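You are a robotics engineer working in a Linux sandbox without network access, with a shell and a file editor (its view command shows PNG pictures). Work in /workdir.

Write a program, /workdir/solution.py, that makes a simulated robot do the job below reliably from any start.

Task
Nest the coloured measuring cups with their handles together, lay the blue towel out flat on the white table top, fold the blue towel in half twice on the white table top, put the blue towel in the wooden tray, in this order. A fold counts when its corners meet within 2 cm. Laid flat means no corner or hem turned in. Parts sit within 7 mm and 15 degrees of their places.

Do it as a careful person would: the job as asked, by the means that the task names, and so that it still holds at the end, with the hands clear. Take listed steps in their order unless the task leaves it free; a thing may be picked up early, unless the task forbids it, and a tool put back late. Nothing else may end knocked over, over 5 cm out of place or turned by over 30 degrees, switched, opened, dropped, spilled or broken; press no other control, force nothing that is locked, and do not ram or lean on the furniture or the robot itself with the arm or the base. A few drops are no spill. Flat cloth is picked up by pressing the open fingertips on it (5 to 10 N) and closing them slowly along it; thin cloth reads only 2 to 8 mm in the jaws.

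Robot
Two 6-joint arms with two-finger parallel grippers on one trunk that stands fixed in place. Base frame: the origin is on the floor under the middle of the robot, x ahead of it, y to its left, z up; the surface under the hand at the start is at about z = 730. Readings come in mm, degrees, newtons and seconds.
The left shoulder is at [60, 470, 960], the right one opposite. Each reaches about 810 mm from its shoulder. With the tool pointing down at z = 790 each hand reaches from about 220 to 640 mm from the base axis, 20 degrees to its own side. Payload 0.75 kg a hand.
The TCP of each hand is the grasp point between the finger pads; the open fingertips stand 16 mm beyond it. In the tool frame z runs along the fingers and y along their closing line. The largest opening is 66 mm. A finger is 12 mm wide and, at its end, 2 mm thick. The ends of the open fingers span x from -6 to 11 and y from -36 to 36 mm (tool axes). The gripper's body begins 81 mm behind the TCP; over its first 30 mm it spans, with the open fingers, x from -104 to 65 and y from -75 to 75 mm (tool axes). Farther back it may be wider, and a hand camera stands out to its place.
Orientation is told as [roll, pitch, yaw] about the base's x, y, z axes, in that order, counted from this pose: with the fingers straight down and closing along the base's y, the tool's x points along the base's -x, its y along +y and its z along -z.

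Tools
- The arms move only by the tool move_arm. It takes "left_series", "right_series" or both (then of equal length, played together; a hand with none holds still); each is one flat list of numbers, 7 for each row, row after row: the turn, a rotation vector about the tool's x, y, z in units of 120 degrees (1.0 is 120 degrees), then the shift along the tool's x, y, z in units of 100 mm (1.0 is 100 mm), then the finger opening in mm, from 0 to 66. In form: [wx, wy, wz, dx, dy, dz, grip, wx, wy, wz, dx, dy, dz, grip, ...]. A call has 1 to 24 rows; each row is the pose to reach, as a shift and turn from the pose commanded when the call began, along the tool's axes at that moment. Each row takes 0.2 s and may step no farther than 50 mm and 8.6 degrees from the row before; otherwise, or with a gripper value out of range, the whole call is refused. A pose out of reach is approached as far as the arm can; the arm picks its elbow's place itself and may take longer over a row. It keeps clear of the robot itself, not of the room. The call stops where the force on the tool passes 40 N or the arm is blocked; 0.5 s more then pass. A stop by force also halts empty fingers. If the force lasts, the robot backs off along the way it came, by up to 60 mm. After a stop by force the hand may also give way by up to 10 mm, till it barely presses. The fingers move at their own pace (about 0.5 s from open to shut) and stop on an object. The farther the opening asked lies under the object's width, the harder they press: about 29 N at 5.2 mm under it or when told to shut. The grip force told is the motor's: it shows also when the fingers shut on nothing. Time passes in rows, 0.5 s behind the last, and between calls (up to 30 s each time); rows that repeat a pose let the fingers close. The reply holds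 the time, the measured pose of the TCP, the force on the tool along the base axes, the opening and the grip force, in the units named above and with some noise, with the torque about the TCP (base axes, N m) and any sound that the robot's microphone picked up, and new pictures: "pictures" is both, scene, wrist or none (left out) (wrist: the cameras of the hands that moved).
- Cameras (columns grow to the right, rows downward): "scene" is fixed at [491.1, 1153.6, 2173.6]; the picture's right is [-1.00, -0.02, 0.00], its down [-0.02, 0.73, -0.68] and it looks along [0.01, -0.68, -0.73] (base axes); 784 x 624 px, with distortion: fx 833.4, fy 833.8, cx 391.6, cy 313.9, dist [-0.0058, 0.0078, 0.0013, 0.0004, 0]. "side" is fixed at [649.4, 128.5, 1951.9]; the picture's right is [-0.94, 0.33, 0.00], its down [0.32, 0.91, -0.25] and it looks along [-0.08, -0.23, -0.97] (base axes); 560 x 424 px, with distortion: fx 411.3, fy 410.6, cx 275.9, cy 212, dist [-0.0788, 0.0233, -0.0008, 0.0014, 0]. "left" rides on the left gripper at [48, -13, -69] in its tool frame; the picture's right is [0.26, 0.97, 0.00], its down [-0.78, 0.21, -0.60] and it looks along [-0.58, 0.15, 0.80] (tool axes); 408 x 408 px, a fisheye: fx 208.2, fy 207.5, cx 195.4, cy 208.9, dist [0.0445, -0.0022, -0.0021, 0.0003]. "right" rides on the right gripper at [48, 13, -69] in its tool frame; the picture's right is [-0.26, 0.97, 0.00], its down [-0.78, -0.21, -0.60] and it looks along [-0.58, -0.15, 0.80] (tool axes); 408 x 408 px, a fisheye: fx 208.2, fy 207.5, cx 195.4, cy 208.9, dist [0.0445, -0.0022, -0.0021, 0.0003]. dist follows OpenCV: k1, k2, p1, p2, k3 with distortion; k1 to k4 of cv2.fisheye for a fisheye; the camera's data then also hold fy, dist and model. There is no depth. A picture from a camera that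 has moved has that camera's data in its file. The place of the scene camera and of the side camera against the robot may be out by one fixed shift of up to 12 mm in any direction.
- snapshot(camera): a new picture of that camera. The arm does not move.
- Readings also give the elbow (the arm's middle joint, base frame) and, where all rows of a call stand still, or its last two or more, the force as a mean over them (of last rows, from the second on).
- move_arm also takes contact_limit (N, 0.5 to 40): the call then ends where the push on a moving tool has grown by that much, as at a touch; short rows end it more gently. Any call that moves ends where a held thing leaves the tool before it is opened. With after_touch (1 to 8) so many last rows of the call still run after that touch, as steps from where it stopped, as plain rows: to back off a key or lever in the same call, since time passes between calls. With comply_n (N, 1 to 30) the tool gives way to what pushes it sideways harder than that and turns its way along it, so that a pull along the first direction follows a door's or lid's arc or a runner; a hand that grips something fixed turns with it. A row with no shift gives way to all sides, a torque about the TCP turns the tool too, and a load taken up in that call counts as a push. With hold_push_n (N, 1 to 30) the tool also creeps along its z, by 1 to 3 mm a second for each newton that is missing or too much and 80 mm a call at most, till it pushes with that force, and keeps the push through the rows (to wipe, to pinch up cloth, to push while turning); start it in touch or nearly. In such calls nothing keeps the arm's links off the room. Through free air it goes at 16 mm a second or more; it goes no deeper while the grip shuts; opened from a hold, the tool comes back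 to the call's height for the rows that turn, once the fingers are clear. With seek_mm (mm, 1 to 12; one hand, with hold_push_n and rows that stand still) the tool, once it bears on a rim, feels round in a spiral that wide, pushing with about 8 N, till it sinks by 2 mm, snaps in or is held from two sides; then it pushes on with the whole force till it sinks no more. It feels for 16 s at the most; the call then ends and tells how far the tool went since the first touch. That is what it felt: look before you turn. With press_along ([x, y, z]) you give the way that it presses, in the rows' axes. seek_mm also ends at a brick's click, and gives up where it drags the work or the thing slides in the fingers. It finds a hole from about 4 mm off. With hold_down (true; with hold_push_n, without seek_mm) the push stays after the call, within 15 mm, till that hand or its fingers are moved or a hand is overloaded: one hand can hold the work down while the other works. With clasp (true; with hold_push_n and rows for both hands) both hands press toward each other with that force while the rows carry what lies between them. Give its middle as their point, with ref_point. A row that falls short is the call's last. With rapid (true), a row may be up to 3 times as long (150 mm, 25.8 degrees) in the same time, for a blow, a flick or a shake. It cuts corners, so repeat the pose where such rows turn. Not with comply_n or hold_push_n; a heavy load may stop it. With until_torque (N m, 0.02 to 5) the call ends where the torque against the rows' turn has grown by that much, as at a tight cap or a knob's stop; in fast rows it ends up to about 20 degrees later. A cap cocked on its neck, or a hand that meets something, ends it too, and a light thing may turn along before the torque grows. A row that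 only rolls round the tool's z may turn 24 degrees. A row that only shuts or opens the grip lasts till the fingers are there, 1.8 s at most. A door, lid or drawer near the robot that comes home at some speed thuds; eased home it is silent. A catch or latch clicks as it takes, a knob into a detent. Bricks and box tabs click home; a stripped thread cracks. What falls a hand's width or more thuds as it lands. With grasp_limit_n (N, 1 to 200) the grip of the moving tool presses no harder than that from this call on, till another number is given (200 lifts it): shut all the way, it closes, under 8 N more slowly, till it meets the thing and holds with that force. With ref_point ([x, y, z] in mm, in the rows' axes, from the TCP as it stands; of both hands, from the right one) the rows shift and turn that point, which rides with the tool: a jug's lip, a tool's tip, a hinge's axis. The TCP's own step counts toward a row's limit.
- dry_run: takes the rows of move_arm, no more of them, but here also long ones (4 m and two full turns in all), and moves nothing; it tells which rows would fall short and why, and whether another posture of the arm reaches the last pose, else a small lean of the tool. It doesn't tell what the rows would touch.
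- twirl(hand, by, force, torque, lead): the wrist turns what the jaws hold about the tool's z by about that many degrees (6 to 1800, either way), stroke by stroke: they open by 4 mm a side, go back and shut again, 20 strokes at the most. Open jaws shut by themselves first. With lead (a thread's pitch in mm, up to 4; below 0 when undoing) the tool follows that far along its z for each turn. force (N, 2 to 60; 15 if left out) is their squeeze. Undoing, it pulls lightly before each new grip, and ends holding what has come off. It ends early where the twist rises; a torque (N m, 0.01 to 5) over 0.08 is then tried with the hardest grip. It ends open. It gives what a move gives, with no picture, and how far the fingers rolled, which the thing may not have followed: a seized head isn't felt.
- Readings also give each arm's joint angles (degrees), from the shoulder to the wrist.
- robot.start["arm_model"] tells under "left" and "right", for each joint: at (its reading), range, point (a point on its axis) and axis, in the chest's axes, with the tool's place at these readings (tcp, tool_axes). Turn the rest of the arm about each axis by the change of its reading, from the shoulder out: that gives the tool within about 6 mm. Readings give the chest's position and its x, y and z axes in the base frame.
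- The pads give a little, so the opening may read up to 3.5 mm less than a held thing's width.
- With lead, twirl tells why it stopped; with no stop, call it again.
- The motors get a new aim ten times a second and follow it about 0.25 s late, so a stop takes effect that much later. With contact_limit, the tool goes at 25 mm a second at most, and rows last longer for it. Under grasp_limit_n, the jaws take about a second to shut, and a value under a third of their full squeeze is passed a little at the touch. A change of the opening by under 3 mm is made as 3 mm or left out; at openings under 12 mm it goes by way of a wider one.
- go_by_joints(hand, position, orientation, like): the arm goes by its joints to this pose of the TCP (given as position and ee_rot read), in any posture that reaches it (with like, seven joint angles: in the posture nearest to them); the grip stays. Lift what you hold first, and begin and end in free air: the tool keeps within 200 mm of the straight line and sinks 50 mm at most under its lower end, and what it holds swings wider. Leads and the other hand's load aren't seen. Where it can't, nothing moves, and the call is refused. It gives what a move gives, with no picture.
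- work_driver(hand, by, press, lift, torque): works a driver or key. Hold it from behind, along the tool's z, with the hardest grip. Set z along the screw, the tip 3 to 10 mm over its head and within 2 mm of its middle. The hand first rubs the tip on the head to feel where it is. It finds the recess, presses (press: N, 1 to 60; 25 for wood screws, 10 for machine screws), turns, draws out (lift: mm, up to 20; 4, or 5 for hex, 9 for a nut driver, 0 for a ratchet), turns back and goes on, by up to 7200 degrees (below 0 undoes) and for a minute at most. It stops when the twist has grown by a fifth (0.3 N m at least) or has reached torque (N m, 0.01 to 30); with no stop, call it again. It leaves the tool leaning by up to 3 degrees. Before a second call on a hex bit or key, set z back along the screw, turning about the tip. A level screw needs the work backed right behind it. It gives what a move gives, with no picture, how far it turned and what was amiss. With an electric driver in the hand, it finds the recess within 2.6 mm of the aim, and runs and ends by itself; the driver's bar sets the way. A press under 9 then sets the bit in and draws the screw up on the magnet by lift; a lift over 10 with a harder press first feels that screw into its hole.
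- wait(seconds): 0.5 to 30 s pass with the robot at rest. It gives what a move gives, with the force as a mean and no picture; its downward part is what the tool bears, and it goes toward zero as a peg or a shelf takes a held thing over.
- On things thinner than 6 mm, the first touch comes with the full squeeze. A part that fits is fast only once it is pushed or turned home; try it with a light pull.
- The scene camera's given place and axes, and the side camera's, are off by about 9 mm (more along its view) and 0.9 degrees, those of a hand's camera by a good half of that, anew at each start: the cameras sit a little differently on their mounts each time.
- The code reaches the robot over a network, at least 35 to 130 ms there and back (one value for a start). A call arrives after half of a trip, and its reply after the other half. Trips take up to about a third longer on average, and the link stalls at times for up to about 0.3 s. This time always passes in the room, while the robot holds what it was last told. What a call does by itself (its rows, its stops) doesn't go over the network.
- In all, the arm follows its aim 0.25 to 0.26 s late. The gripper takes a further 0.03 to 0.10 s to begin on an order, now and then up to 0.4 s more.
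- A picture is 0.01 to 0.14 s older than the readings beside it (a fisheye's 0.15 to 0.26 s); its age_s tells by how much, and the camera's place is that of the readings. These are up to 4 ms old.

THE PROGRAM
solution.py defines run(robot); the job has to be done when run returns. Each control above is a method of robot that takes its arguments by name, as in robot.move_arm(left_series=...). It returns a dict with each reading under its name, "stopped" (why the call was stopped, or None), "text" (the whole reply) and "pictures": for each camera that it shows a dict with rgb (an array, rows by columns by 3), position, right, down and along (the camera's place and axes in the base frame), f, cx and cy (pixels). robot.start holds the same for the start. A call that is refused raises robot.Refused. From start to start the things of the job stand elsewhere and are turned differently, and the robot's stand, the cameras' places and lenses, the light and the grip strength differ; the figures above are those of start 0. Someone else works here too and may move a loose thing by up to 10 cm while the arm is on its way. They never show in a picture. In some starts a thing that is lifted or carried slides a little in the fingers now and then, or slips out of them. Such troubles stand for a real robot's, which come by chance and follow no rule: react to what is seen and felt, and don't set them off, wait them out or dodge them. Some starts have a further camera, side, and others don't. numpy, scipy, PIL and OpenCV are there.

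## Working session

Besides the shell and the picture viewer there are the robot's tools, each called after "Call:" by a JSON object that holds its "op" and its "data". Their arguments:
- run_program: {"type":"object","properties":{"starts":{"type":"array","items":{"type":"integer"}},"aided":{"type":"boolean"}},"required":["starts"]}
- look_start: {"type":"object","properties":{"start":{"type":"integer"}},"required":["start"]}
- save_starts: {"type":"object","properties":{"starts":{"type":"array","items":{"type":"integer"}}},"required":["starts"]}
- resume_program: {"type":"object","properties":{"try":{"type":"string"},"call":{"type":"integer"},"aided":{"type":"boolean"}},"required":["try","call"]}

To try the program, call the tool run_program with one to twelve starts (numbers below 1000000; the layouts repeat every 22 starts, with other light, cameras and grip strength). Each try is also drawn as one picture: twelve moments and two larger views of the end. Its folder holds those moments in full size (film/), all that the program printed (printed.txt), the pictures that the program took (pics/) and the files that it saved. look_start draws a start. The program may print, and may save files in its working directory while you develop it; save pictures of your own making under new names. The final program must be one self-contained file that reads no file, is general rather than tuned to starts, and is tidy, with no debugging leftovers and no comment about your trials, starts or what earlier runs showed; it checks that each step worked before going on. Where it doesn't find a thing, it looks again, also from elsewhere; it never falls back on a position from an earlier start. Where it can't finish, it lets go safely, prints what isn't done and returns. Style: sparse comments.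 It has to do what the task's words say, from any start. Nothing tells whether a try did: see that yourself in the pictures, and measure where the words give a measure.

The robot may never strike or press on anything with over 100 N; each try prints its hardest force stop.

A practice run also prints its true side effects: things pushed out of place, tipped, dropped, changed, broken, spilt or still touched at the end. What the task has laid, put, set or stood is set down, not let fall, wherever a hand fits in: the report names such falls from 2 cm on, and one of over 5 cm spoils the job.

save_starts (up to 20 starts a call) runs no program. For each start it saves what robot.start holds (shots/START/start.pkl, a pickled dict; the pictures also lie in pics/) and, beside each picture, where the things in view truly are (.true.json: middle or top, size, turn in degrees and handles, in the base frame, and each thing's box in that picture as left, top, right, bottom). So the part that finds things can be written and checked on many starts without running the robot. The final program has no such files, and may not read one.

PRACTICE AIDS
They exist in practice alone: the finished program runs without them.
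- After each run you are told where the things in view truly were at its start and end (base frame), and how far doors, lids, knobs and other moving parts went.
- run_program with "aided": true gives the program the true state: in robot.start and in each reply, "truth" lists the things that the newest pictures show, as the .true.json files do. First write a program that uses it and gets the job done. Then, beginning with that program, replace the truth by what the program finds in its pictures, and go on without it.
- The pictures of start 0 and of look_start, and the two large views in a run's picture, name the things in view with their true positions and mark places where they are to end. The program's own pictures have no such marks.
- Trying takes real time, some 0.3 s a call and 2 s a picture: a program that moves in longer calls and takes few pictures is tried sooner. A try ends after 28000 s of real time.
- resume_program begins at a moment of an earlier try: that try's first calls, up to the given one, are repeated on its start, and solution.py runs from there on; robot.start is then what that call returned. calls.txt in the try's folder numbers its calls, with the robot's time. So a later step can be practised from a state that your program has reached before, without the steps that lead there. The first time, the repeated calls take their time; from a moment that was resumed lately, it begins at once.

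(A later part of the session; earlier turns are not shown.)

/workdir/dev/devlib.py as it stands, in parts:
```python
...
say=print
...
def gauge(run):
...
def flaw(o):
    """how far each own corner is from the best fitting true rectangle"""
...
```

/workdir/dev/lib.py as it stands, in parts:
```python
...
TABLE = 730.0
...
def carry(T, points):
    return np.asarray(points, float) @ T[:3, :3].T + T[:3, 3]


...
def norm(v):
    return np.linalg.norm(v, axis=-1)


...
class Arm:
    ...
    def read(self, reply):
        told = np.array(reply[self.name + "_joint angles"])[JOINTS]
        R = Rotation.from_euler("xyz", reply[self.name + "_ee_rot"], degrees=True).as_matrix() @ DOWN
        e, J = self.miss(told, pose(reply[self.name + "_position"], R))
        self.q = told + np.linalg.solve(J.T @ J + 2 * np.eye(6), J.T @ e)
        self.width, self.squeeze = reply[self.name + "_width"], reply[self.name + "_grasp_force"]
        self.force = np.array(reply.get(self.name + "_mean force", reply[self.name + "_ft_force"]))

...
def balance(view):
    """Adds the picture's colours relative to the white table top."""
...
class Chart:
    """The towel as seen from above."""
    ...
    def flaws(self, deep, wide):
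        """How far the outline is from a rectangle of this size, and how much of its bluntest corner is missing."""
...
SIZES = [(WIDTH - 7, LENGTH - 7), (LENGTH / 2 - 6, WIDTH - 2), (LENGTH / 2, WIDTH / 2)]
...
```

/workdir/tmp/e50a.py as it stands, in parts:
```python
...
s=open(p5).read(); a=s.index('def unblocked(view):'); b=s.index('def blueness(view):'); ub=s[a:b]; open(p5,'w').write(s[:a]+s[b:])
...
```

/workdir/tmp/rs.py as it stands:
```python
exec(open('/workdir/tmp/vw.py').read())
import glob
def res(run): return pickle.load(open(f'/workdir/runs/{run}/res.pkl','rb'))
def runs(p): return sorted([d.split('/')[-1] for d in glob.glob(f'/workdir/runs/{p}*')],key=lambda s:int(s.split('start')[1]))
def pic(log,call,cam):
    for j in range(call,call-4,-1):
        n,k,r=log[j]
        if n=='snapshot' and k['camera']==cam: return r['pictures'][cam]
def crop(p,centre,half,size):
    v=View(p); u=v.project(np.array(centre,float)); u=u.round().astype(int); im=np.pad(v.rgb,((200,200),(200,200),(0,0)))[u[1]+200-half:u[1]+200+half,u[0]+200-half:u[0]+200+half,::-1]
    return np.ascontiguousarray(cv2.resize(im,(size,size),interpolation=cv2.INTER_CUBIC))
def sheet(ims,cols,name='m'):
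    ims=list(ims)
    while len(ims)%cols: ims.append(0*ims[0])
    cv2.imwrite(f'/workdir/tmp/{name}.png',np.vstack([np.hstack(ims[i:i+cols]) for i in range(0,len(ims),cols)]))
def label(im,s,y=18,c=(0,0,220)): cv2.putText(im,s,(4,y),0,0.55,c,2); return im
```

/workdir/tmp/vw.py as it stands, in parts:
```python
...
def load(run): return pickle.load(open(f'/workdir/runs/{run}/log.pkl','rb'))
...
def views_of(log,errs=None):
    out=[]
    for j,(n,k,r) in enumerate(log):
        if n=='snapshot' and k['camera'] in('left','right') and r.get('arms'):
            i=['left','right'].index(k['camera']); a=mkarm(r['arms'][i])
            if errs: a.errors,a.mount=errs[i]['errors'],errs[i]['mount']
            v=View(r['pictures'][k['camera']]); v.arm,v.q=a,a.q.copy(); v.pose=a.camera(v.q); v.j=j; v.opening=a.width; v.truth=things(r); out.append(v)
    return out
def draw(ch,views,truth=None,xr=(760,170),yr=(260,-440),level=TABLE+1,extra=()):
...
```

```bash
cd /workdir && cat src/p2_arm.py && cat tmp/vw.py && cat src/p9_run.py
```

```text
# ---------------------------------------------------------------- arms

JOINTS = [0, 1, 3, 4, 5, 6]
STIFFNESS = np.array([3700.0, 3700.0, 4500.0, 2000.0, 2000.0, 1000.0])  # N mm per degree
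STAND_FRONT, STAND_TOP = 187.0, 855.0


def finger_points(opening, side):
    """Points on the edges of one finger, in the tool's frame."""
    s = np.linspace(0, 1, 12)[:, None, None]
    tip = np.array([[-6, 0, 15], [11, 0, 15], [-6, 3, 15], [11, 3, 15]])
    root = np.array([[-22, 0, -62], [22, 0, -62], [-22, 44, -62], [22, 44, -62]])
    return (tip + s * (root - tip) + [0, opening / 2, 0]).reshape(-1, 3) * [1, side, 1]


HAND = np.vstack([finger_points(50, -1), finger_points(50, 1),
                  [[x, y, -58] for x in (35, 68) for y in (-32, 0, 32)],
                  [[x, side * y, -81] for x, y in ((-104, 10), (-60, 45), (0, 75), (35, 55), (65, 10)) for side in (-1, 1)],
                  [50 * heading(angle) + UP * z for angle in range(0, 360, 45) for z in (-130, -200)]])


def clearance(T):
    """How far the hand, in one pose or each of many, stays from the robot's stand."""
    x, z = (T[..., k, :3] @ HAND.T + T[..., k, 3:] for k in (0, 2))
    return np.where(z < STAND_TOP, x - STAND_FRONT, 999).min(-1)


class Arm:
    """Kinematics of one arm. errors holds those of its joint readings, camera mount and base, six each."""

    def __init__(self, name, start):
        model, chest = start["arm_model"][name], np.array(start["chest position"], float).round()
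        self.name = name
        self.zero = np.array(model["at"])[JOINTS]
        self.points = np.array(model["point"])[JOINTS] + chest
        self.axes = unit(np.array(model["axis"])[JOINTS])
        self.limits = np.array(model["range"])[JOINTS]
        self.home = pose(model["tcp"] + chest, Rotation.from_matrix(np.array(model["tool_axes"]).T).as_matrix())
        self.shoulder = self.points[1]
        self.errors = np.zeros(18)
        self.blur = 0.0
        self.read(start)
        self.mount = inv(self.forward(self.q)) @ View(start["pictures"][name]).pose
        self.goal = self.q.copy()
        self.aim = None
        self.way = np.zeros(6)
        self.offset = np.zeros(3)
        self.grip = OPEN

    def forward(self, q, jacobian=False):
        R, t, axes, points = np.eye(3), np.zeros(3), [], []
        for axis, point, angle in zip(self.axes, self.points, q - self.zero):
            axes.append(R @ axis)
            points.append(R @ point + t)
            R = R @ turn(axis * angle)
            t = points[-1] - R @ point
        T = pose(t, R) @ self.home
        if not jacobian:
            return T
        axes = np.array(axes)
        return T, np.vstack([np.radians(np.cross(axes, T[:3, 3] - points).T), axes.T])

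    def miss(self, q, target):
        T, J = self.forward(q, True)
        return np.r_[target[:3, 3] - T[:3, 3], turn_of(target[:3, :3] @ T[:3, :3].T)], J

    def solve(self, target, q=None):
        """Joint readings at which the tool truly has this pose; None if out of reach."""
        q = (self.goal if q is None else q) + self.errors[:6]
        target = inv(self.base(self.errors)) @ shifted(target, self.offset)
        for _ in range(40):
            e, J = self.miss(q, target)
            if np.abs(e).max() < 0.01:
                q = q - self.errors[:6]
                return q if self.room(q) > 0 else None
            step = np.linalg.solve(J.T @ J + 1e-3 * np.eye(6), J.T @ e)
            q = q + step * min(1, 15 / np.abs(step).max())
        return None

    def seed(self, target):
        """Joint angles near those of a usual posture for this pose."""
        azimuth = bearing(target[:3, 3] - self.shoulder)
        roll = wrap(bearing(-target[:3, 0]) - azimuth)
        side = np.sign(self.axes[0, 2])
        return np.array([side * azimuth, 30, 80, 0, 70, -side * roll])

    def room(self, q):
        """Least distance to a joint's limit or to the stretched elbow."""
        spare = np.minimum(q - self.limits[:, 0], self.limits[:, 1] - q) - 1
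        return min(spare.min(), q[2] + self.errors[2] - 24)

    def read(self, reply):
        told = np.array(reply[self.name + "_joint angles"])[JOINTS]
        R = Rotation.from_euler("xyz", reply[self.name + "_ee_rot"], degrees=True).as_matrix() @ DOWN
        e, J = self.miss(told, pose(reply[self.name + "_position"], R))
        self.q = told + np.linalg.solve(J.T @ J + 2 * np.eye(6), J.T @ e)
        self.width, self.squeeze = reply[self.name + "_width"], reply[self.name + "_grasp_force"]
        self.force = np.array(reply.get(self.name + "_mean force", reply[self.name + "_ft_force"]))

    def base(self, errors):
        return pose(self.shoulder) @ nudge(errors[12:]) @ pose(-self.shoulder)

    def tool(self, q=None):
        return self.base(self.errors) @ self.forward((self.q if q is None else q) + self.errors[:6])

    def wanted(self):
        return shifted(self.tool(self.goal), -self.offset)

    def trim(self, height=True):
        """Makes up, from now on, for what the tool misses its goal by in free air."""
        error = (self.tool() - self.wanted())[:3, 3]
        self.offset[:2] -= (0.7 * error[:2]).clip(-2.5, 2.5)
        self.offset[2] = (self.offset[2] - height * error[2]).clip(-9, 9)

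    def holds(self):
        return self.grip == 0 and self.width > 0.8

    def camera(self, q, errors=None):
        errors = self.errors if errors is None else errors
        return self.base(errors) @ self.forward(q + errors[:6]) @ self.mount @ nudge(errors[6:12])

    def lag(self, q, way):
        """How far each joint stays off its aim when it moves the given way (-1 to 1)."""
        T = self.forward(q)
        reach = norm((T[:3, 3] - 200 * T[:3, 2] - self.shoulder)[:2])
        rising = np.array([-0.15, 0.35, -0.1, -0.13, -0.25, -0.2])
        falling = np.array([0.15, 0.0052 * reach, 0.85, 0.13, 0.25, 0.2])
        return (rising + falling) / 2 + way * (rising - falling) / 2

    def aims(self, goals, push=0.0):
        """Joint aims that make the soft joints follow these goals, pressing down with push newtons."""
        aims = []
        for q in goals:
            step = q - self.goal
            self.way = np.where(np.abs(step) > 0.02, np.sign(step), self.way)
            self.goal = q
            torque = -push * np.degrees(self.forward(q, True)[1][2])
            aims.append(q - self.lag(q, self.way) + torque / STIFFNESS)
        return aims


class Rig:
    """Moves the arms in the true frame and takes their pictures."""

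    def __init__(self, robot):
        self.robot = robot
        self.left, self.right = self.arms = [Arm(name, robot.start) for name in ("left", "right")]
        self.stopped = None

    def note(self, reply):
        for arm in self.arms:
            arm.read(reply)
        self.stopped = reply["stopped"] or ("out of reach" if "out of reach" in reply["text"] else None)

    def command(self, arm, aim):
        """Goes by the joints; unlike rows, this does not depend on what was commanded before."""
        T = arm.forward(aim)
        angles = Rotation.from_matrix(T[:3, :3] @ DOWN).as_euler("xyz", degrees=True)
        try:
            self.note(self.robot.go_by_joints(hand=arm.name, position=T[:3, 3].tolist(), orientation=angles.tolist(),
                                              like=np.insert(aim, 2, 0).tolist()))
        except self.robot.Refused as refusal:
            self.stopped = str(refusal)
        arm.aim = arm.q.copy() if self.stopped else aim

    def jump(self, arm, q):
        self.command(arm, arm.aims([q])[0])
        self.check_stop([arm])

    def check_stop(self, arms):
        """After a stop the arms are told to stay where they are."""
        reason = self.stopped
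        if reason:
            for arm in arms:
                arm.goal, arm.way = arm.q.copy(), np.zeros(6)
                self.command(arm, arm.aims([arm.goal])[0])
            raise Trouble(f"move stopped: {reason}")

    def send(self, aims, grips=None, landed=False, **options):
        """Plays joint aims, given per arm as lists of equal length, with an opening for each.

        Cloth that buckles between fingers on the table counts as lost now and then; landed plays on through that.
        """
        arms, rows = list(aims), []
        last = {arm: arm.aim for arm in arms}
        for k in range(len(aims[arms[0]])):
            steps = [gap(arm.forward(last[arm]), arm.forward(aims[arm][k])) for arm in arms]
            parts = max(1, *(math.ceil(max(d / 46, a / 8)) for d, a in steps))
            for s in np.arange(1, parts + 1) / parts:
                rows.append({arm: (last[arm] + s * (aims[arm][k] - last[arm]),
                                   grips[arm][k] if grips and arm in grips else arm.grip) for arm in arms})
            last = {arm: aims[arm][k] for arm in arms}
        while rows:
            series, played = {}, 24
            for arm in arms:
                origin, numbers = inv(arm.forward(arm.aim)), []
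                for row in rows[:played]:
                    arm.aim, arm.grip = row[arm]
                    T = origin @ arm.forward(arm.aim)
                    numbers += [*turn_of(T[:3, :3]) / 120, *T[:3, 3] / 100, arm.grip]
                series[arm.name + "_series"] = [float(x) for x in numbers]
            self.note(self.robot.move_arm(**series, **options))
            lost = landed and re.search(r"row (\d+).*left the tool", self.stopped or "")
            if lost:
                played = int(lost[1])
                for arm in arms:
                    self.command(arm, rows[played - 1][arm][0])
            else:
                self.check_stop(arms)
            rows = rows[played:]

    def follow(self, paths, step=35.0, swing=7.0):
        """Takes each arm along straight lines through its list of poses, all arms in step."""
        goals = {arm: [arm.goal] for arm in paths}
        last = {arm: arm.wanted() for arm in paths}
        for targets in zip(*paths.values()):
            targets = dict(zip(paths, targets))
            gaps = [gap(last[arm], T) for arm, T in targets.items()]
            count = max(1, *(math.ceil(max(d / step, a / swing)) for d, a in gaps))
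            for arm, T in targets.items():
                for s in np.arange(1, count + 1) / count:
                    q = arm.solve(blend(last[arm], T, s), goals[arm][-1])
                    if q is None:
                        raise Trouble(f"the {arm.name} hand cannot reach {T[:3, 3].round()}")
                    goals[arm].append(q)
            last = targets
        self.send({arm: arm.aims(qs[1:]) for arm, qs in goals.items()})

    def move(self, arm, *targets, **pace):
        self.follow({arm: targets}, **pace)

    def travel(self, goals):
        """Takes each arm to its joint angles along a straight line in joint space."""
        count = 1
        for arm, q in goals.items():
            arm.offset[:2] = 0
            poses = [arm.forward(arm.goal + s * (q - arm.goal)) for s in np.linspace(0, 1, 9)]
            d, a = np.max([gap(A, B) for A, B in zip(poses, poses[1:])], 0) * 8
            count = max(count, math.ceil(d / 42), math.ceil(a / 7.5))
        shares = np.arange(1, count + 1) / count
        self.send({arm: arm.aims([arm.goal + s * (q - arm.goal) for s in shares]) for arm, q in goals.items()})

    def lower(self, targets, heights, step=4.0):
        """Descends in stages to these heights over the targets; the first stage has to end in free air."""
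        for stage, height in enumerate(heights):
            for arm in targets if stage else ():
                arm.trim(height=stage == 1)
            self.follow({arm: [shifted(T, UP * height)] for arm, T in targets.items()}, step=step)

    def fingers(self, arms, opening, step=OPEN):
        rows = max(1, int(min(abs(arm.grip - opening) for arm in arms) / step))
        grips = {arm: np.linspace(arm.grip, opening, rows + 1)[1:] for arm in arms}
        self.send({arm: [arm.aim] * rows for arm in arms}, grips)

    def look(self, *arms):
        """Pictures from the hands at rest, with their cameras' true poses."""
        self.note(self.robot.wait(seconds=0.5))
        views = [View(self.robot.snapshot(camera=arm.name)["pictures"][arm.name]) for arm in arms]
        for view, arm in zip(views, arms):
            view.arm, view.q, view.opening, view.pose = arm, arm.q.copy(), arm.width, arm.camera(arm.q)
        return [balance(view) for view in views]
import sys
exec(open('/workdir/dev/lib.py').read()); exec(open('/workdir/dev/devlib.py').read())
sys.path.insert(0,'/workdir/dev')
from mont import mont
def load(run): return pickle.load(open(f'/workdir/runs/{run}/log.pkl','rb'))
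def mkarm(d):
    a=Arm.__new__(Arm); a.offset=np.zeros(3); a.__dict__.update(d); return a
def views_of(log,errs=None):
    out=[]
    for j,(n,k,r) in enumerate(log):
        if n=='snapshot' and k['camera'] in('left','right') and r.get('arms'):
            i=['left','right'].index(k['camera']); a=mkarm(r['arms'][i])
            if errs: a.errors,a.mount=errs[i]['errors'],errs[i]['mount']
            v=View(r['pictures'][k['camera']]); v.arm,v.q=a,a.q.copy(); v.pose=a.camera(v.q); v.j=j; v.opening=a.width; v.truth=things(r); out.append(v)
    return out
def draw(ch,views,truth=None,xr=(760,170),yr=(260,-440),level=TABLE+1,extra=()):
    im=np.stack([mosaic(views,lambda v:np.ascontiguousarray(v.image[...,c]),level)[0] for c in (2,1,0)],-1)
    xs=np.arange(xr[0],xr[1],-1.); ys=np.arange(yr[0],yr[1],-1.)
    P=np.stack([*np.meshgrid(xs,ys,indexing='ij'),np.zeros((len(xs),len(ys)))],-1)
    im=np.ascontiguousarray(np.uint8((on_map(np.float32(im),P)*190).clip(0,255)))
    px=lambda p:(int(round(yr[0]-p[1])),int(round(xr[0]-p[0])))
    if ch.found:
        cv2.polylines(im,[np.array([px(p) for p in ch.outline])],True,(0,160,0),1)
        for c in ch.corners:
            cv2.line(im,px(c.tip),px(c.tip+40*heading(c.inward)),(0,0,255) if c.square else (0,200,255),2); cv2.putText(im,f'{c.angle:.0f}/{c.blunt:.0f}',px(c.tip),0,0.55,(0,0,0),2)
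    if truth is not None:
        for i,p in enumerate(truth): cv2.circle(im,px(p),4,(255,0,255),1); cv2.putText(im,str(i),px(p+[14,14,0]),0,0.6,(255,0,255),2)
    for p in extra: cv2.circle(im,px(p),5,(0,255,255),-1)
    return im
def tcorn(v,G):
    for o in v.truth:
        if 'towel' in o['name']: return carry(G,o['own_corners'])


# ---------------------------------------------------------------- the job

def run(robot):
    rig = Rig(robot)
    nesting = Nesting(rig)
    towel = Towel(rig, nesting.cups)
    undone = []
    try:
        nesting.survey()
        nesting.nest()
    except (Trouble, robot.Refused) as trouble:
        undone.append(f"nesting the cups ({trouble}), and all of the towel's steps")
    if not undone:
        try:
            park(rig, *rig.arms)
            towel.finish()
        except (Trouble, robot.Refused) as trouble:
            undone.append(f"folding and stowing the towel ({trouble})")
    try:
        park(rig, *rig.arms)
    except (Trouble, robot.Refused) as trouble:
        undone.append(f"parking the hands ({trouble})")
    print("Not done: " + "; ".join(undone) if undone else "Done.")
```

```bash
cd /workdir && cat > tmp/a.py <<'EOF'
exec(open('/workdir/tmp/rs.py').read())
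ims=[]
for r in runs('054'):
    R=res(r); G=gauge(r); S=[x for x in R if x['label']=='scan' and x['used']=='f1']
    if not S: continue
    log=load(r); s=S[0]; V=[balance(v) for v in views_of(log) if s['call']-14<v.j<=s['call']][-4:]; ch=Chart(V)
    ims.append(label(draw(ch,V,carry(G,s['truth']['own_corners']),xr=(620,290),yr=(150,-230)),r[9:]+' '+str(np.round(ch.flaws(*SIZES[1])))))
sheet(ims,4)
EOF
python3 tmp/a.py | grep -v flaws
```

```text
(no output)
```

View /workdir/tmp/m.png

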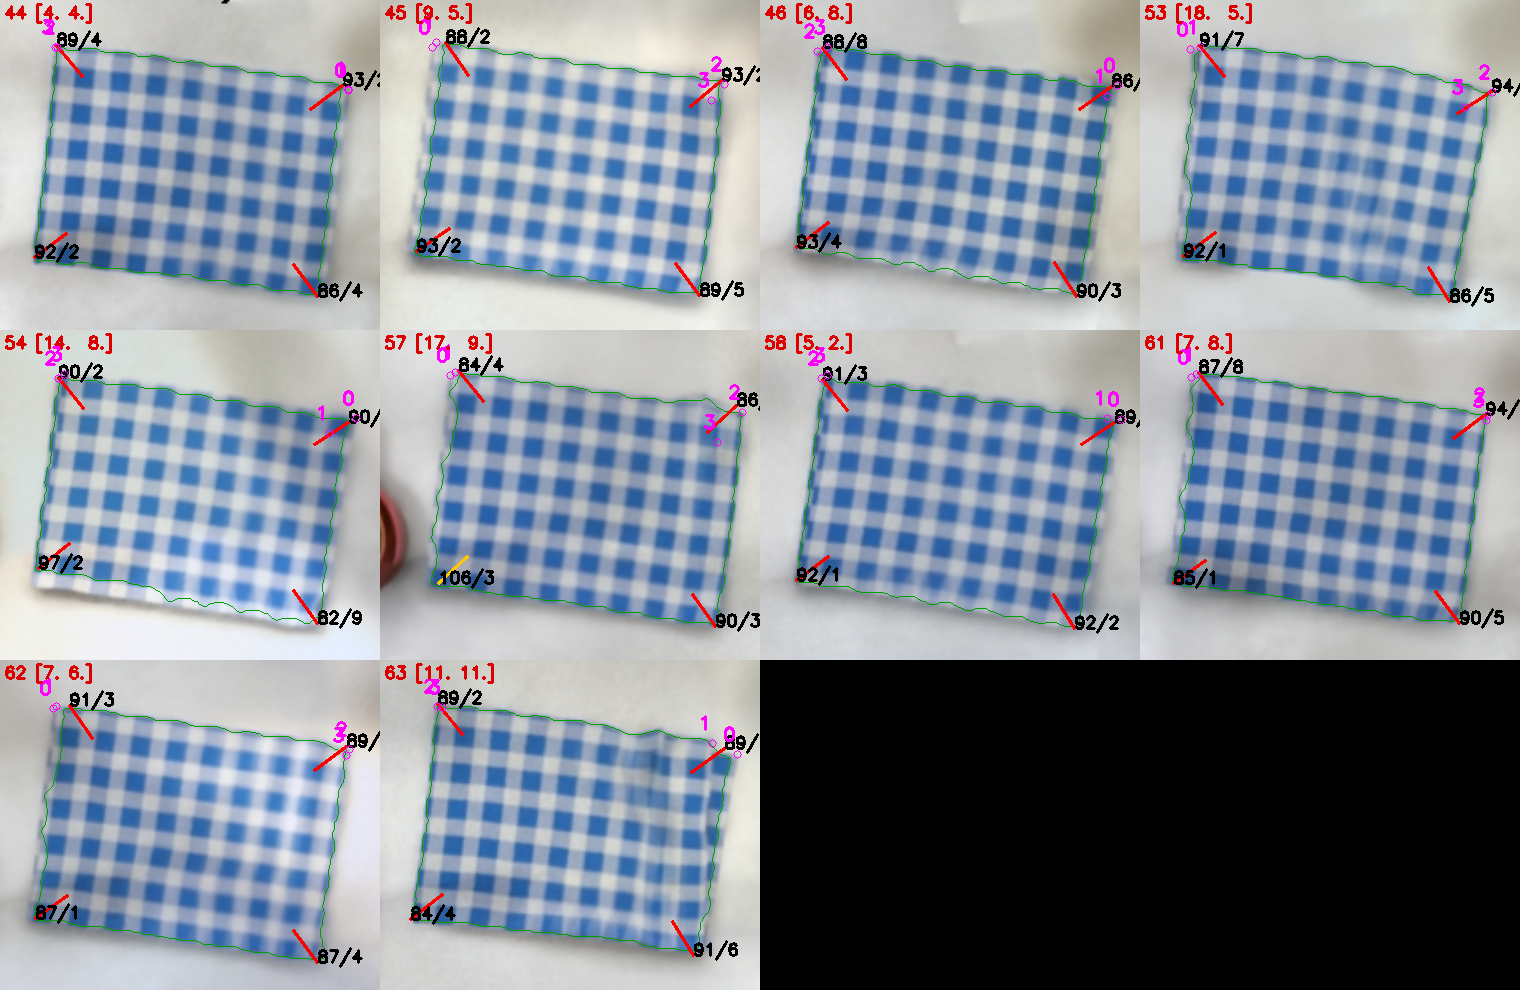

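```bash
cd /workdir && cat > tmp/a.py <<'EOF'
exec(open('/workdir/tmp/rs.py').read())
ims=[]
for r in runs('054'):
    R=res(r); G=gauge(r); I=[i for i,x in enumerate(R) if x['label']=='fold1']
    if not I: continue
    log=load(r); i=I[0]
    S=[x for x in R[:i] if x['label']=='scan'][-1]
    c0=carry(G,S['truth']['own_corners']); 
    # order: near-left, near-right, far-left, far-right when flat
    o=sorted(range(4),key=lambda k:(c0[k,0]>c0[:,0].mean(),-c0[k,1]))
    say(r[9:],'flat flaw',flaw(S['truth']),c0[o][:,:2].round().astype(int).tolist())
    for x in R[i:i+6]:
        if x['label'] in('hanging','landed') and x['o']:
            c=carry(G,x['o']['own_corners'])[o]-[0,0,TABLE]; say('    ',x['label'],c.round().astype(int).tolist(),[ (t-[0,0,TABLE]).round().astype(int).tolist() for t in x['tips']],np.round(x['w'],1))
            if x['label']=='hanging': ims.append(label(crop(pic(log,x['call'],'scene'),(560,-60,TABLE+100),85,380),r[9:]))
sheet(ims,4)
EOF
python3 tmp/a.py | grep -v flaws
```

```text
44 flat flaw [2 2 1 5] [[287, 147], [238, -281], [575, 117], [532, -306]]
     hanging [[653, 78, 26], [644, 74, 18], [606, -210, 28], [567, -187, 20]] [[626, 60, 223], [589, -187, 219]] [2.8 2.5]
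     landed [[573, 93, 5], [573, 95, 1], [531, -198, 2], [530, -198, 1]] [[371, 95, 13], [339, -148, 11]] [2.8 2.5]
45 flat flaw [6 4 1 2] [[265, 153], [261, -284], [560, 146], [558, -285]]
     hanging [[641, 75, 25], [636, 80, 20], [612, -201, 25], [586, -169, 30]] [[623, 60, 226], [590, -186, 226]] [2.6 2.6]
     landed [[577, 94, 1], [573, 98, 1], [536, -194, 24], [519, -181, 18]] [[373, 95, 13], [339, -151, 12]] [3.  2.6]
46 flat flaw [3 3 3 1] [[270, 145], [250, -282], [562, 140], [545, -292]]
     hanging [[647, 77, 33], [637, 80, 24], [620, -207, 24], [595, -195, 21]] [[625, 59, 228], [587, -185, 223]] [2.8 2.4]
     landed [[573, 83, 12], [569, 93, 1], [534, -207, 10], [523, -197, 1]] [[375, 93, 14], [337, -149, 14]] [2.8 2.4]
53 flat flaw [5 1 2 8] [[280, 151], [236, -272], [573, 127], [526, -293]]
     hanging [[664, 70, 29], [655, 72, 22], [614, -210, 30], [580, -197, 37]] [[625, 56, 223], [590, -182, 223]] [2.9 2.7]
     landed [[573, 90, 4], [571, 100, 2], [528, -202, 1], [513, -175, 1]] [[370, 89, 12], [338, -144, 11]] [2.9 2.7]
54 flat flaw [1 6 4 1] [[279, 155], [235, -277], [574, 129], [529, -298]]
     hanging [[645, 72, 28], [642, 73, 20], [634, -210, 31], [570, -188, 24]] [[625, 59, 224], [588, -185, 225]] [2.7 2.7]
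     landed [[576, 86, 5], [572, 92, 5], [531, -206, 1], [517, -179, 1]] [[374, 94, 14], [339, -149, 13]] [2.7 2.7]
57 flat flaw [ 1  5  3 21] [[296, 118], [256, -316], [591, 92], [540, -318]]
     hanging [[651, 61, 26], [649, 60, 22], [603, -226, 27], [564, -214, 40]] [[624, 40, 226], [590, -205, 225]] [2.8 2.8]
     landed [[578, 75, 5], [575, 80, 1], [538, -212, 1], [508, -187, 1]] [[373, 75, 14], [339, -169, 12]] [2.8 2.8]
58 flat flaw [0 3 6 2] [[271, 160], [248, -272], [567, 150], [539, -283]]
     hanging [[662, 70, 31], [642, 71, 18], [613, -218, 28], [605, -188, 28]] [[625, 59, 224], [588, -186, 224]] [2.6 2.2]
     landed [[575, 83, 4], [572, 89, 2], [530, -211, 3], [531, -197, 3]] [[373, 94, 12], [339, -149, 14]] [2.6 2.2]
61 flat flaw [2 1 2 7] [[265, 155], [237, -276], [560, 135], [536, -298]]
     hanging [[645, 78, 25], [643, 82, 23], [610, -206, 25], [574, -186, 23]] [[623, 61, 225], [589, -187, 222]] [3.  2.6]
     landed [[576, 94, 1], [572, 99, 1], [535, -197, 4], [530, -196, 1]] [[373, 95, 13], [339, -150, 12]] [3.  2.6]
62 flat flaw [3 6 3 2] [[277, 150], [235, -282], [573, 123], [532, -307]]
     hanging [[647, 79, 32], [641, 80, 20], [613, -205, 27], [594, -186, 26]] [[623, 58, 226], [589, -184, 223]] [2.8 2.8]
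     landed [[573, 94, 2], [572, 97, 1], [530, -199, 3], [525, -196, 1]] [[372, 93, 14], [337, -149, 11]] [2.8 2.8]
63 flat flaw [7 4 2 2] [[292, 144], [236, -280], [575, 118], [532, -313]]
     hanging [[652, 71, 22], [638, 67, 16], [609, -208, 39], [606, -214, 26]] [[627, 55, 219], [591, -181, 225]] [2.6 2. ]
     landed [[574, 94, 6], [573, 88, 1], [537, -182, 9], [525, -207, 1]] [[371, 90, 12], [340, -144, 10]] [2.6 2. ]
```

View /workdir/tmp/m.png

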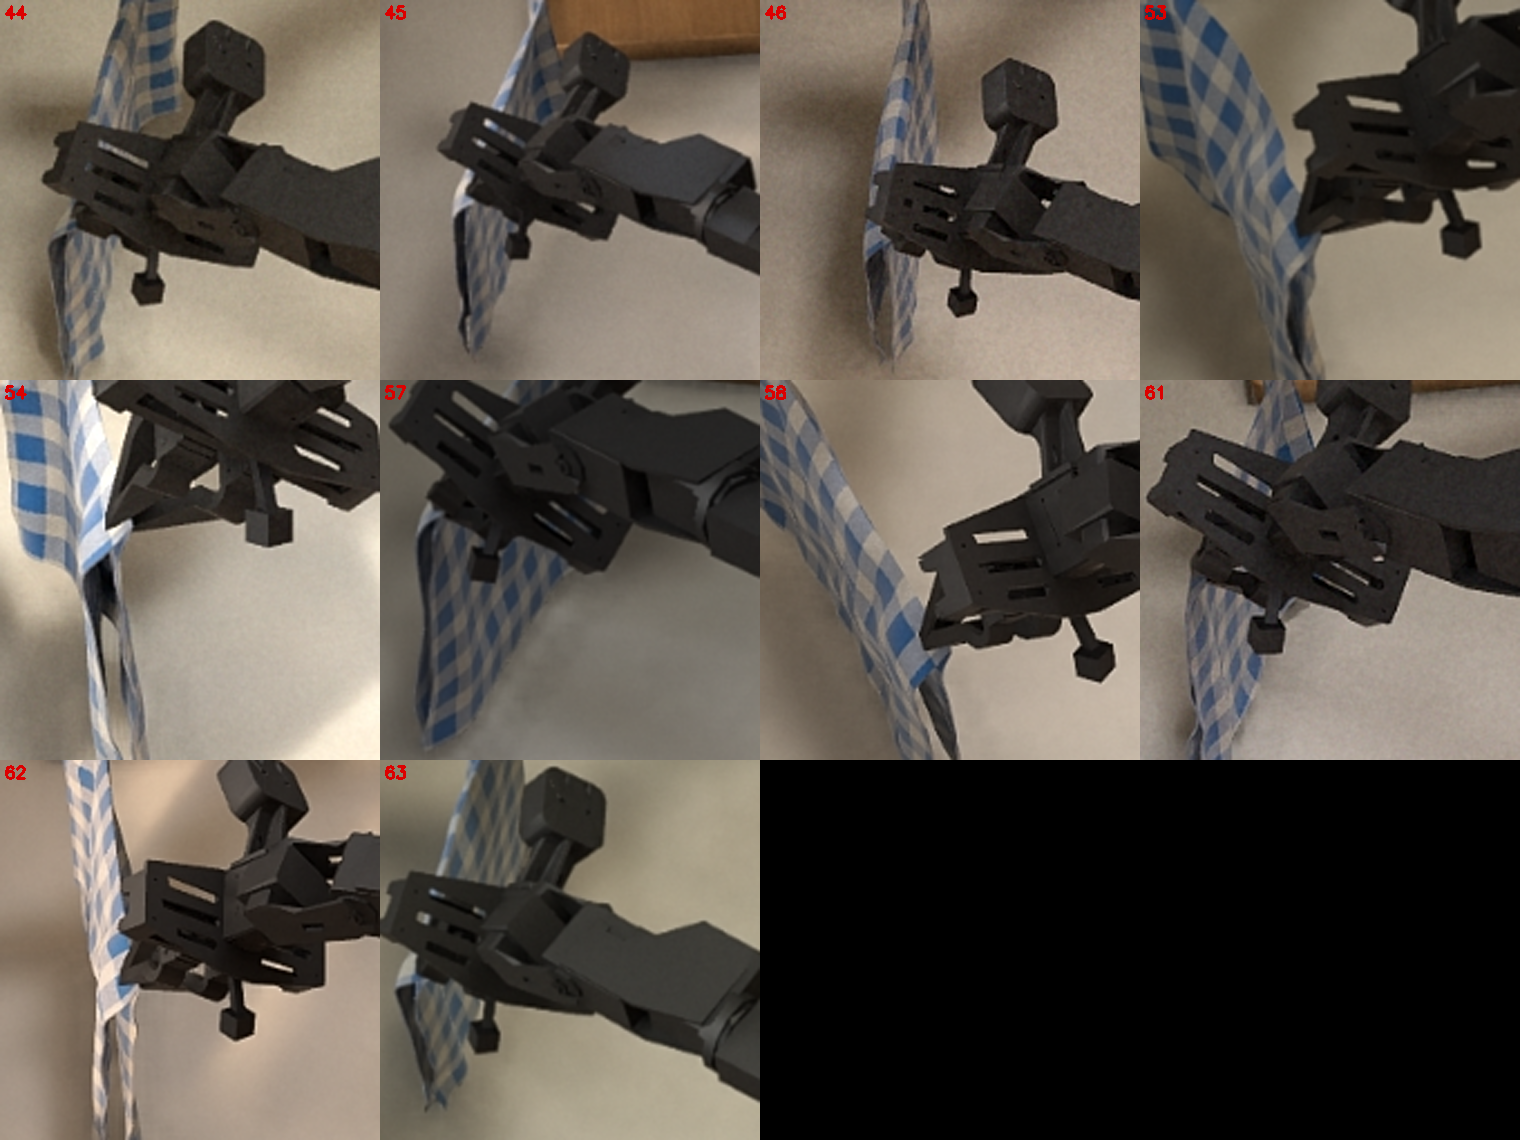

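```bash
cd /workdir && cat > tmp/a.py <<'EOF'
exec(open('/workdir/tmp/rs.py').read())
ims=[]
for r in runs('054'):
    R=res(r); log=None; cur=None
    for i,x in enumerate(R):
        if x['label'] in('fold1','fold2'): cur=x
        if x['label']=='shut' and cur['label']=='fold2':
            log=log or load(r); nx=R[i+1]
            say(r[9:],x['call'],'w',x['w'],'sq',x['sq'],[(t-[0,0,TABLE]).round().astype(int).tolist() for t in x['tips']],nx['label'],nx.get('e','')[:50], 'sides',norm(np.roll(cur['box'],-1,0)-cur['box']).round())
            if len(ims)<24:
              for cam in('left','right'):
                p=pic(log,x['call'],cam); im=np.ascontiguousarray(cv2.resize(p['rgb'][150:380,85:315,::-1],(253,253))); ims.append(label(im,f"{r[14:]} {cam[0]} {x['w'][cam=='right']}"))
sheet(ims,6)
EOF
python3 tmp/a.py | grep -v flaws
```

```text
44 484 w [13.6, 9.6] sq [8.4, 5.9] [[360, -27, 6], [532, -46, 7]] trouble the crease did not come up between the fingers sides [285. 211. 286. 216.]
44 511 w [13.6, 5.0] sq [9.1, 5.5] [[361, -28, 6], [532, -54, 7]] trouble the crease did not come up between the fingers sides [289. 211. 287. 215.]
44 540 w [3.1, 5.3] sq [11.7, 9.0] [[364, -30, 6], [528, -64, 7]] hanging  sides [287. 212. 287. 212.]
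45 512 w [6.3, 11.8] sq [27.1, 26.8] [[364, -29, 6], [533, -51, 7]] trouble the crease did not come up between the fingers sides [286. 215. 281. 212.]
45 539 w [8.1, 8.9] sq [25.5, 27.2] [[366, -28, 6], [535, -46, 7]] trouble the crease did not come up between the fingers sides [290. 211. 285. 216.]
45 568 w [3.0, 11.5] sq [27.4, 26.9] [[368, -23, 6], [533, -43, 7]] trouble the crease did not come up between the fingers sides [285. 216. 286. 205.]
45 595 w [3.3, 11.1] sq [27.2, 23.9] [[368, -20, 6], [535, -43, 7]] trouble the crease did not come up between the fingers sides [282. 214. 286. 208.]
45 624 w [5.2, 11.5] sq [26.7, 26.7] [[369, -12, 6], [534, -45, 7]] trouble the crease did not come up between the fingers sides [282. 213. 284. 209.]
45 690 w [4.8, 4.1] sq [27.2, 23.1] [[372, -5, 6], [537, -41, 7]] hanging  sides [281. 213. 285. 209.]
46 582 w [9.2, 12.4] sq [6.6, 4.4] [[370, -32, 5], [530, -56, 6]] trouble the crease did not come up between the fingers sides [287. 209. 293. 201.]
46 611 w [6.4, 5.6] sq [6.4, 7.5] [[371, -30, 5], [525, -60, 6]] hanging  sides [282. 207. 291. 203.]
53 591 w [2.9, 3.6] sq [33.1, 32.9] [[362, -39, 6], [534, -54, 8]] hanging  sides [271. 213. 300. 215.]
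54 677 w [7.6, 2.5] sq [4.7, 16.8] [[374, -32, 6], [531, -54, 8]] hanging  sides [288. 207. 290. 194.]
57 745 w [6.4, 4.0] sq [18.6, 32.8] [[368, -51, 6], [536, -72, 6]] hanging  sides [293. 216. 288. 213.]
58 802 w [4.4, 12.6] sq [8.5, 10.4] [[367, -33, 6], [528, -54, 7]] trouble the crease did not come up between the fingers sides [286. 210. 292. 205.]
58 832 w [4.8, 12.9] sq [5.3, 9.0] [[367, -22, 6], [525, -55, 7]] trouble the crease did not come up between the fingers sides [284. 213. 290. 204.]
58 861 w [5.2, 13.7] sq [7.9, 8.0] [[364, -23, 6], [527, -55, 7]] trouble the crease did not come up between the fingers sides [283. 213. 287. 204.]
61 501 w [7.6, 3.3] sq [25.7, 16.8] [[364, -33, 5], [536, -52, 7]] hanging  sides [286. 212. 293. 212.]
62 605 w [13.3, 6.9] sq [8.3, 5.5] [[362, -31, 7], [529, -55, 8]] trouble the crease did not come up between the fingers sides [285. 217. 284. 213.]
62 634 w [12.2, 9.2] sq [5.7, 5.8] [[360, -28, 7], [525, -66, 7]] trouble the crease did not come up between the fingers sides [284. 217. 280. 208.]
62 663 w [4.6, 5.3] sq [8.5, 7.9] [[363, -24, 7], [527, -61, 7]] hanging  sides [279. 217. 282. 206.]
63 593 w [3.2, 3.8] sq [32.5, 32.4] [[369, -27, 7], [533, -44, 8]] hanging  sides [287. 209. 295. 216.]
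```

View /workdir/tmp/m.png

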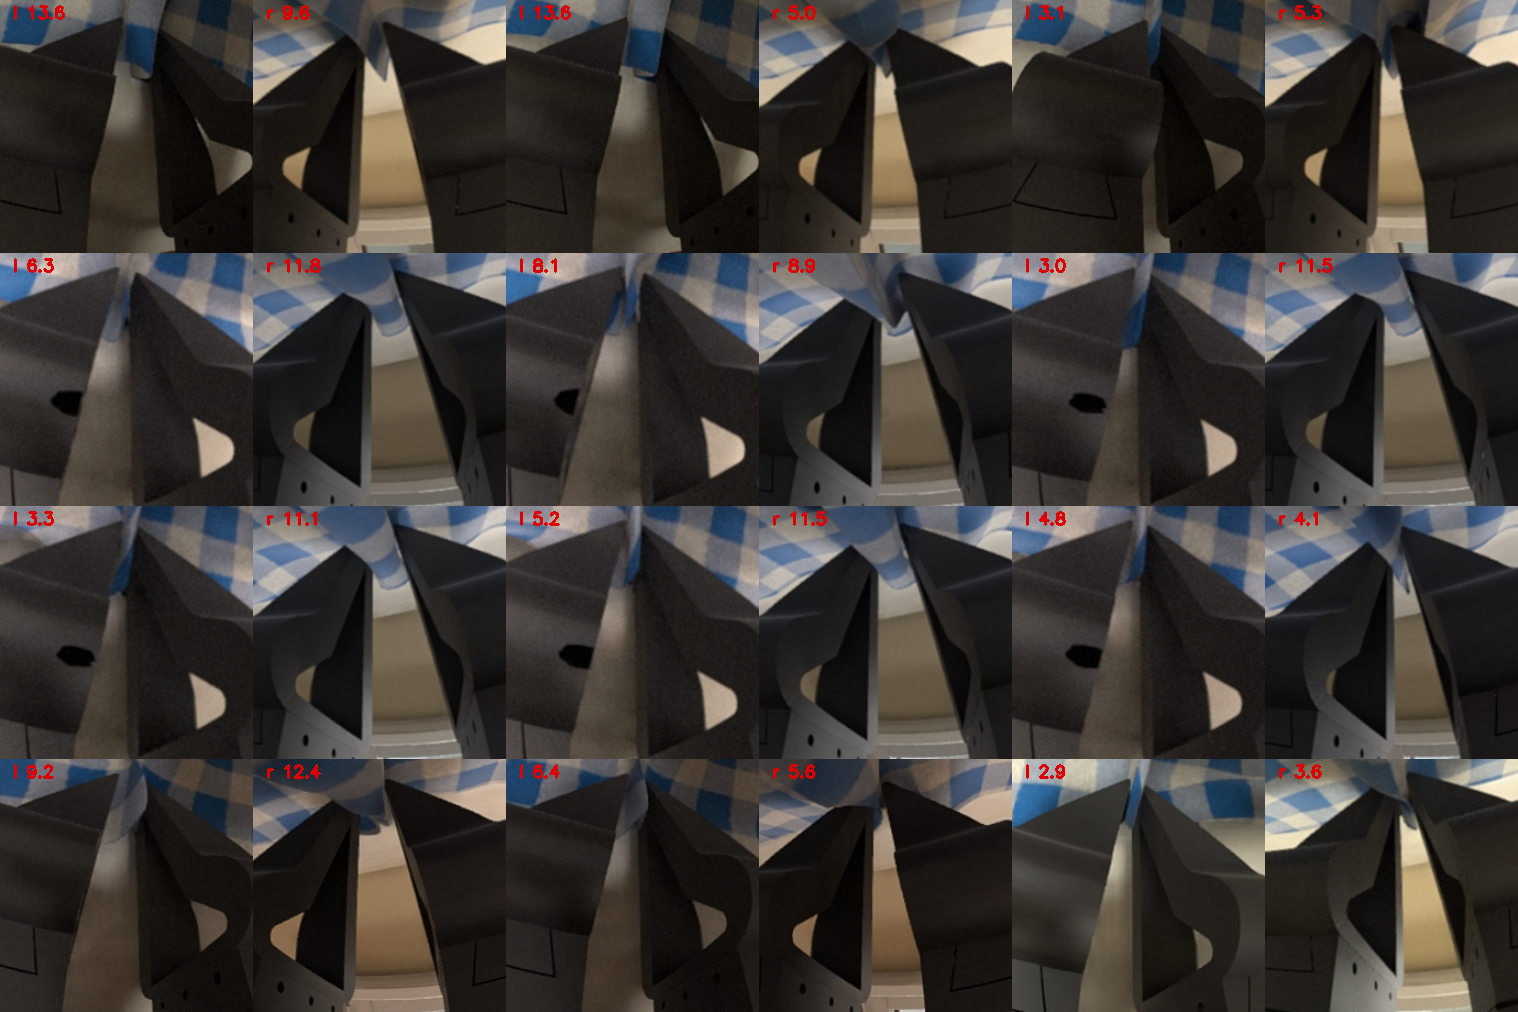

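```bash
cd /workdir && ls dev/ && ls runs | awk -F_ '{c[$1]++; s[$1]=$2} END{for(k in c) print k,c[k],s[k]}' | sort | tr '\n' ';' && for r in $(ls runs | awk -F_ '$1>=25 && $1<=48'); do echo "== $r: $(grep -c . runs/$r/printed.txt) $(grep -m3 -i -E 'meet|fold' runs/$r/printed.txt | cut -c1-110 | tr '\n' '|')"; done | cut -c1-330
```

```text
base0.py
cam0.py
cup0.py
devlib.py
e1.py
e10.py
e11.py
e12.py
e13.py
e14.py
e15.py
e16.py
e17.py
e18.py
e19.py
e2.py
e3.py
e4.py
e5.py
e6.py
e7.py
e8.py
e9.py
exp_base.py
full.py
g1.py
k1.py
kin0.py
lib.py
mont.py
oldlib.py
styles.py
003 1 start0;004 4 start7;005 1 start0;006 4 start5;007 4 start5;008 2 start1;009 2 start6;010 2 start1;011 1 start0;012 1 start0;013 1 start0;014 1 start0;015 1 start0;016 1 start0;017 1 start0;018 1 start0;019 1 start0;020 1 start0;021 1 start0;022 1 start0;023 1 start0;024 1 start0;025 1 start0;026 1 start0;027 1 start0;028 1 start0;029 1 start0;030 1 start0;031 1 start0;032 1 start0;033 1 start0;034 1 start0;035 1 start0;036 1 start0;037 1 start0;038 1 start0;039 1 start0;040 1 start0;041 1 start0;042 1 start0;043 1 start0;044 12 start7;045 1 start16;046 12 start7;047 1 start10;048 1 start6;049 12 start9;050 12 start43;051 1 start22;052 1 start22;053 1 start22;054 12 start63;== 025_start0: 14 
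== 026_start0: 20 
== 027_start0: 15    meet 0-3 [30.  0. 13.] 1-2 [49. 16. -1.] 0-1 [-23. 416.  10.] 3-2 [ -4. 432.  -4.]|   meet 0-3 [61. -1.  7.] 1-2 [62.  7.  0.] 0-1 [ -6. 423.   4.] 3-2 [ -5. 431.  -3.]|   meet 0-3 [35.  9.  6.] 1-2 [35.  0.  1.] 0-1 [ -9. 425.   3.] 3-2 [ -9. 416.  -2.]|
== 028_start0: 36    meet 0-3 [7. 1. 0.] 1-2 [4. 5. 2.] 0-1 [ -6. 427.  10.] 3-2 [ -9. 431.  12.]|   meet 0-3 [5. 0. 1.] 1-2 [1. 1. 1.] 0-1 [ -2. 434.   0.] 3-2 [ -6. 435.   0.]|   meet 0-3 [ 5. -1.  1.] 1-2 [2. 2. 1.] 0-1 [ -2. 432.   0.] 3-2 [ -5. 435.   0.]|
== 029_start0: 16    meet 0-3 [  9. -18.   0.] 1-2 [ 7. 21.  1.] 0-1 [ -2. 357.  -1.] 3-2 [ -4. 396.   0.]|   meet 0-3 [ 26. -50.   7.] 1-2 [ 7. 66.  9.] 0-1 [26. 19. -2.] 3-2 [  7. 135.   0.]|   meet 0-3 [115. -28.   0.] 1-2 [ 8. 37.  0.] 0-1 [49. 65.  0.] 3-2 [-58. 130.   0.]|
== 030_start0: 22 
== 031_start0: 19    meet 0-3 [ 4. -5.  1.] 1-2 [2. 7. 2.] 0-1 [ 18. 295.  -1.] 3-2 [ 15. 307.   0.]|   meet 0-3 [22.  2. 13.] 1-2 [ -2. -12.  15.] 0-1 [29. 43. -5.] 3-2 [ 5. 29. -3.]|   meet 0-3 [22. -2.  0.] 1-2 [  3. -41.   2.] 0-1 [18. 49. -2.] 3-2 [-1. 10.  0.]|
== 032_start0: 15    meet 0-3 [33.  4. 14.] 1-2 [ -6. -31.  11.] 0-1 [32. 36.  4.] 3-2 [-7.  1.  1.]|   meet 0-3 [-11. -32.  14.] 1-2 [-38.  27.   6.] 0-1 [ 31. -48.  10.] 3-2 [ 4. 11.  2.]|   meet 0-3 [-13. -36. -11.] 1-2 [-5. 19.  3.] 0-1 [ -6. -52. -12.] 3-2 [2. 3. 2.]|
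== 033_start0: 23    meet 0-3 [ 3. -2.  1.] 1-2 [3. 1. 1.] 0-1 [ 88. 423.   0.] 3-2 [ 88. 426.   0.]|   meet 0-3 [ 7. -9.  0.] 1-2 [3. 1. 1.] 0-1 [ 87. 306.  -1.] 3-2 [ 83. 316.   0.]|   meet 0-3 [ 72. -72.  45.] 1-2 [ 63. -21.  22.] 0-1 [ 17. -15.  23.] 3-2 [ 8. 36.  0.]|
== 034_start0: 17    meet 0-3 [ 3.  1. 13.] 1-2 [-2.  1.  2.] 0-1 [ 42. -25.  50.] 3-2 [ 37. -25.  39.]|   meet 0-3 [ 3. -5.  0.] 1-2 [-37. -26. -11.] 0-1 [ 55. -31.  -6.] 3-2 [ 15. -52. -17.]|   meet 0-3 [ 4. -5.  0.] 1-2 [-36. -26. -11.] 0-1 [ 55. -31.  -6.] 3-2 [ 15. -52. -17.]|
== 035_start0: 13    meet 0-3 [ -56. -279.   -8.] 1-2 [ -24. -286.    6.] 0-1 [-2.  7. -5.] 3-2 [30.  0.  9.]|   meet 0-3 [ -37. -284.   -1.] 1-2 [ -67. -274.   13.] 0-1 [ 33. -13.  -3.] 3-2 [ 3. -3. 11.]|
== 036_start0: 24    meet 0-3 [ -70. -279.   -8.] 1-2 [ -39. -285.    4.] 0-1 [ 2.  4. -1.] 3-2 [33. -2. 11.]|   meet 0-3 [ -38. -291.   -2.] 1-2 [ -39. -292.    0.] 0-1 [ 5. -1.  2.] 3-2 [ 4. -2.  4.]|   meet 0-3 [-28. -25. -10.] 1-2 [-17.  -9.   0.] 0-1 [ 1. -3. -1.] 3-2 [12. 13.  9.]|
== 037_start0: 22     way([(E,10,-60,0),(E+10*d,60,-60,0),(E+60*d,150,-60,0),(E+60*d,200,-60,0)],step=20); report(rig); shots(ri|
== 038_start0: 37    meet 0-3 [-57. -38. -19.] 1-2 [-16.   3.   0.] 0-1 [-74. -35.  38.] 3-2 [-33.   6.  57.]|   meet 0-3 [ -7. -22. -28.] 1-2 [ -8. -16.  -5.] 0-1 [ 138. -173.   34.] 3-2 [ 137. -167.   57.]|   meet 0-3 [ -5. -24. -30.] 1-2 [-22. -16. -10.] 0-1 [ 150. -178.    7.] 3-2 [ 133. -170.   27.]|
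== 039_start0: 17    meet 0-3 [ 3.  2. -6.] 1-2 [-4. -1. -1.] 0-1 [-3. -7. -1.] 3-2 [-10. -10.   4.]|   meet 0-3 [ 3. 11. -3.] 1-2 [-3. -2. -1.] 0-1 [ 3. -7. -1.] 3-2 [ -3. -20.   1.]|   meet 0-3 [-17.  29. -12.] 1-2 [-7. -1.  0.] 0-1 [ -6.   2. -11.] 3-2 [  4. -28.   1.]|
== 040_start0: 15    meet 0-3 [ -2.  -6. -12.] 1-2 [-1. -3. -8.] 0-1 [-2. -6.  4.] 3-2 [-1. -3.  8.]|   meet 0-3 [ -3.   9. -13.] 1-2 [ 1.  4. -8.] 0-1 [-6.  4.  3.] 3-2 [-2. -1.  8.]|   meet 0-3 [ -4.  13. -10.] 1-2 [-0.  7. -7.] 0-1 [-6.  3.  4.] 3-2 [-2. -3.  7.]|
== 041_start0: 15    meet 0-3 [-63. -22. -11.] 1-2 [-44. -30. -17.] 0-1 [-19.  -8.   5.] 3-2 [  0. -16.  -1.]|   meet 0-3 [-29. -59.  -2.] 1-2 [-18. -54.  -7.] 0-1 [ -5. -20.  11.] 3-2 [  6. -15.   6.]|   meet 0-3 [ 14. -62.  -7.] 1-2 [ 36. -45.  -4.] 0-1 [-12. -31.   0.] 3-2 [ 10. -14.   3.]|
== 042_start0: 29 
== 043_start0: 11 
== 044_start0: 216    fold [431.2 -74.7 730. ] 177 248 dict_values([27, 29])|   fold [448.1 -90.4 730. ] 172 170 dict_values([36, 20])|FAILED the towel is not folded in the tray|
== 044_start1: 191 FAILED the towel is not folded in the tray|
== 044_start10: 96 
== 044_start13: 58 
== 044_start16: 88 
== 044_start17: 213 FAILED the towel is not folded in the tray|
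== 044_start2: 246 FAILED the towel is not folded in the tray|
== 044_start3: 228 FAILED the towel is not folded in the tray|
== 044_start4: 165    fold [390.4 -56.8 730. ] 178 249 dict_values([20, 22])|   fold [448.9 -88.4 730. ] 171 175 dict_values([36, 20])|FAILED the towel is not folded in the tray|
== 044_start5: 61 
== 044_start6: 175 FAILED the towel is not folded in the tray|
== 044_start7: 83 
== 045_start16: 1 left hand would fall short: row 12, 13, 14, 15, 16, 17, 18, 19, 20, 21, 22, 23, 24 (row 12: the arm would meet|
== 046_start0: 1 N408/0 | 0.18 | !rner is not to be seen | 0.21 | 0.60 | A0.82[  4   2  90 103] | F0.97[4 5 1 3] | F0.96[ 8  2 |
== 046_start1: 1 
== 046_start10: 1 N339/0 | 0.18 | 0.59 | A0.75 | F0.96[ 3  2  7 11] | F0.97[1 2 4 4] | F0.99[3 2 2 2] | fold1 True (8, 7) | fold|
== 046_start13: 1 
== 046_start16: 1 
== 046_start17: 1 N381/0 | 0.17 | 0.56 | A0.68 | A0.83[ 2  3 71 79] | F0.98[1 4 1 2] | F0.98[4 1 2 1] | F0.98[2 2 3 1] | fold1 F|
== 046_start2: 1 
== 046_start3: 1 
== 046_start4: 1 
== 046_start5: 1 
== 046_start6: 1 N329/0 | 0.19 | 0.50 | 0.58 | A0.64 | A0.70 | A0.71 | !pinch missed the towel | A0.71 | A0.74 | A0.56 | A0.73 |
== 046_start7: 1 
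== 047_start10: 1 
== 048_start6: 1 
```

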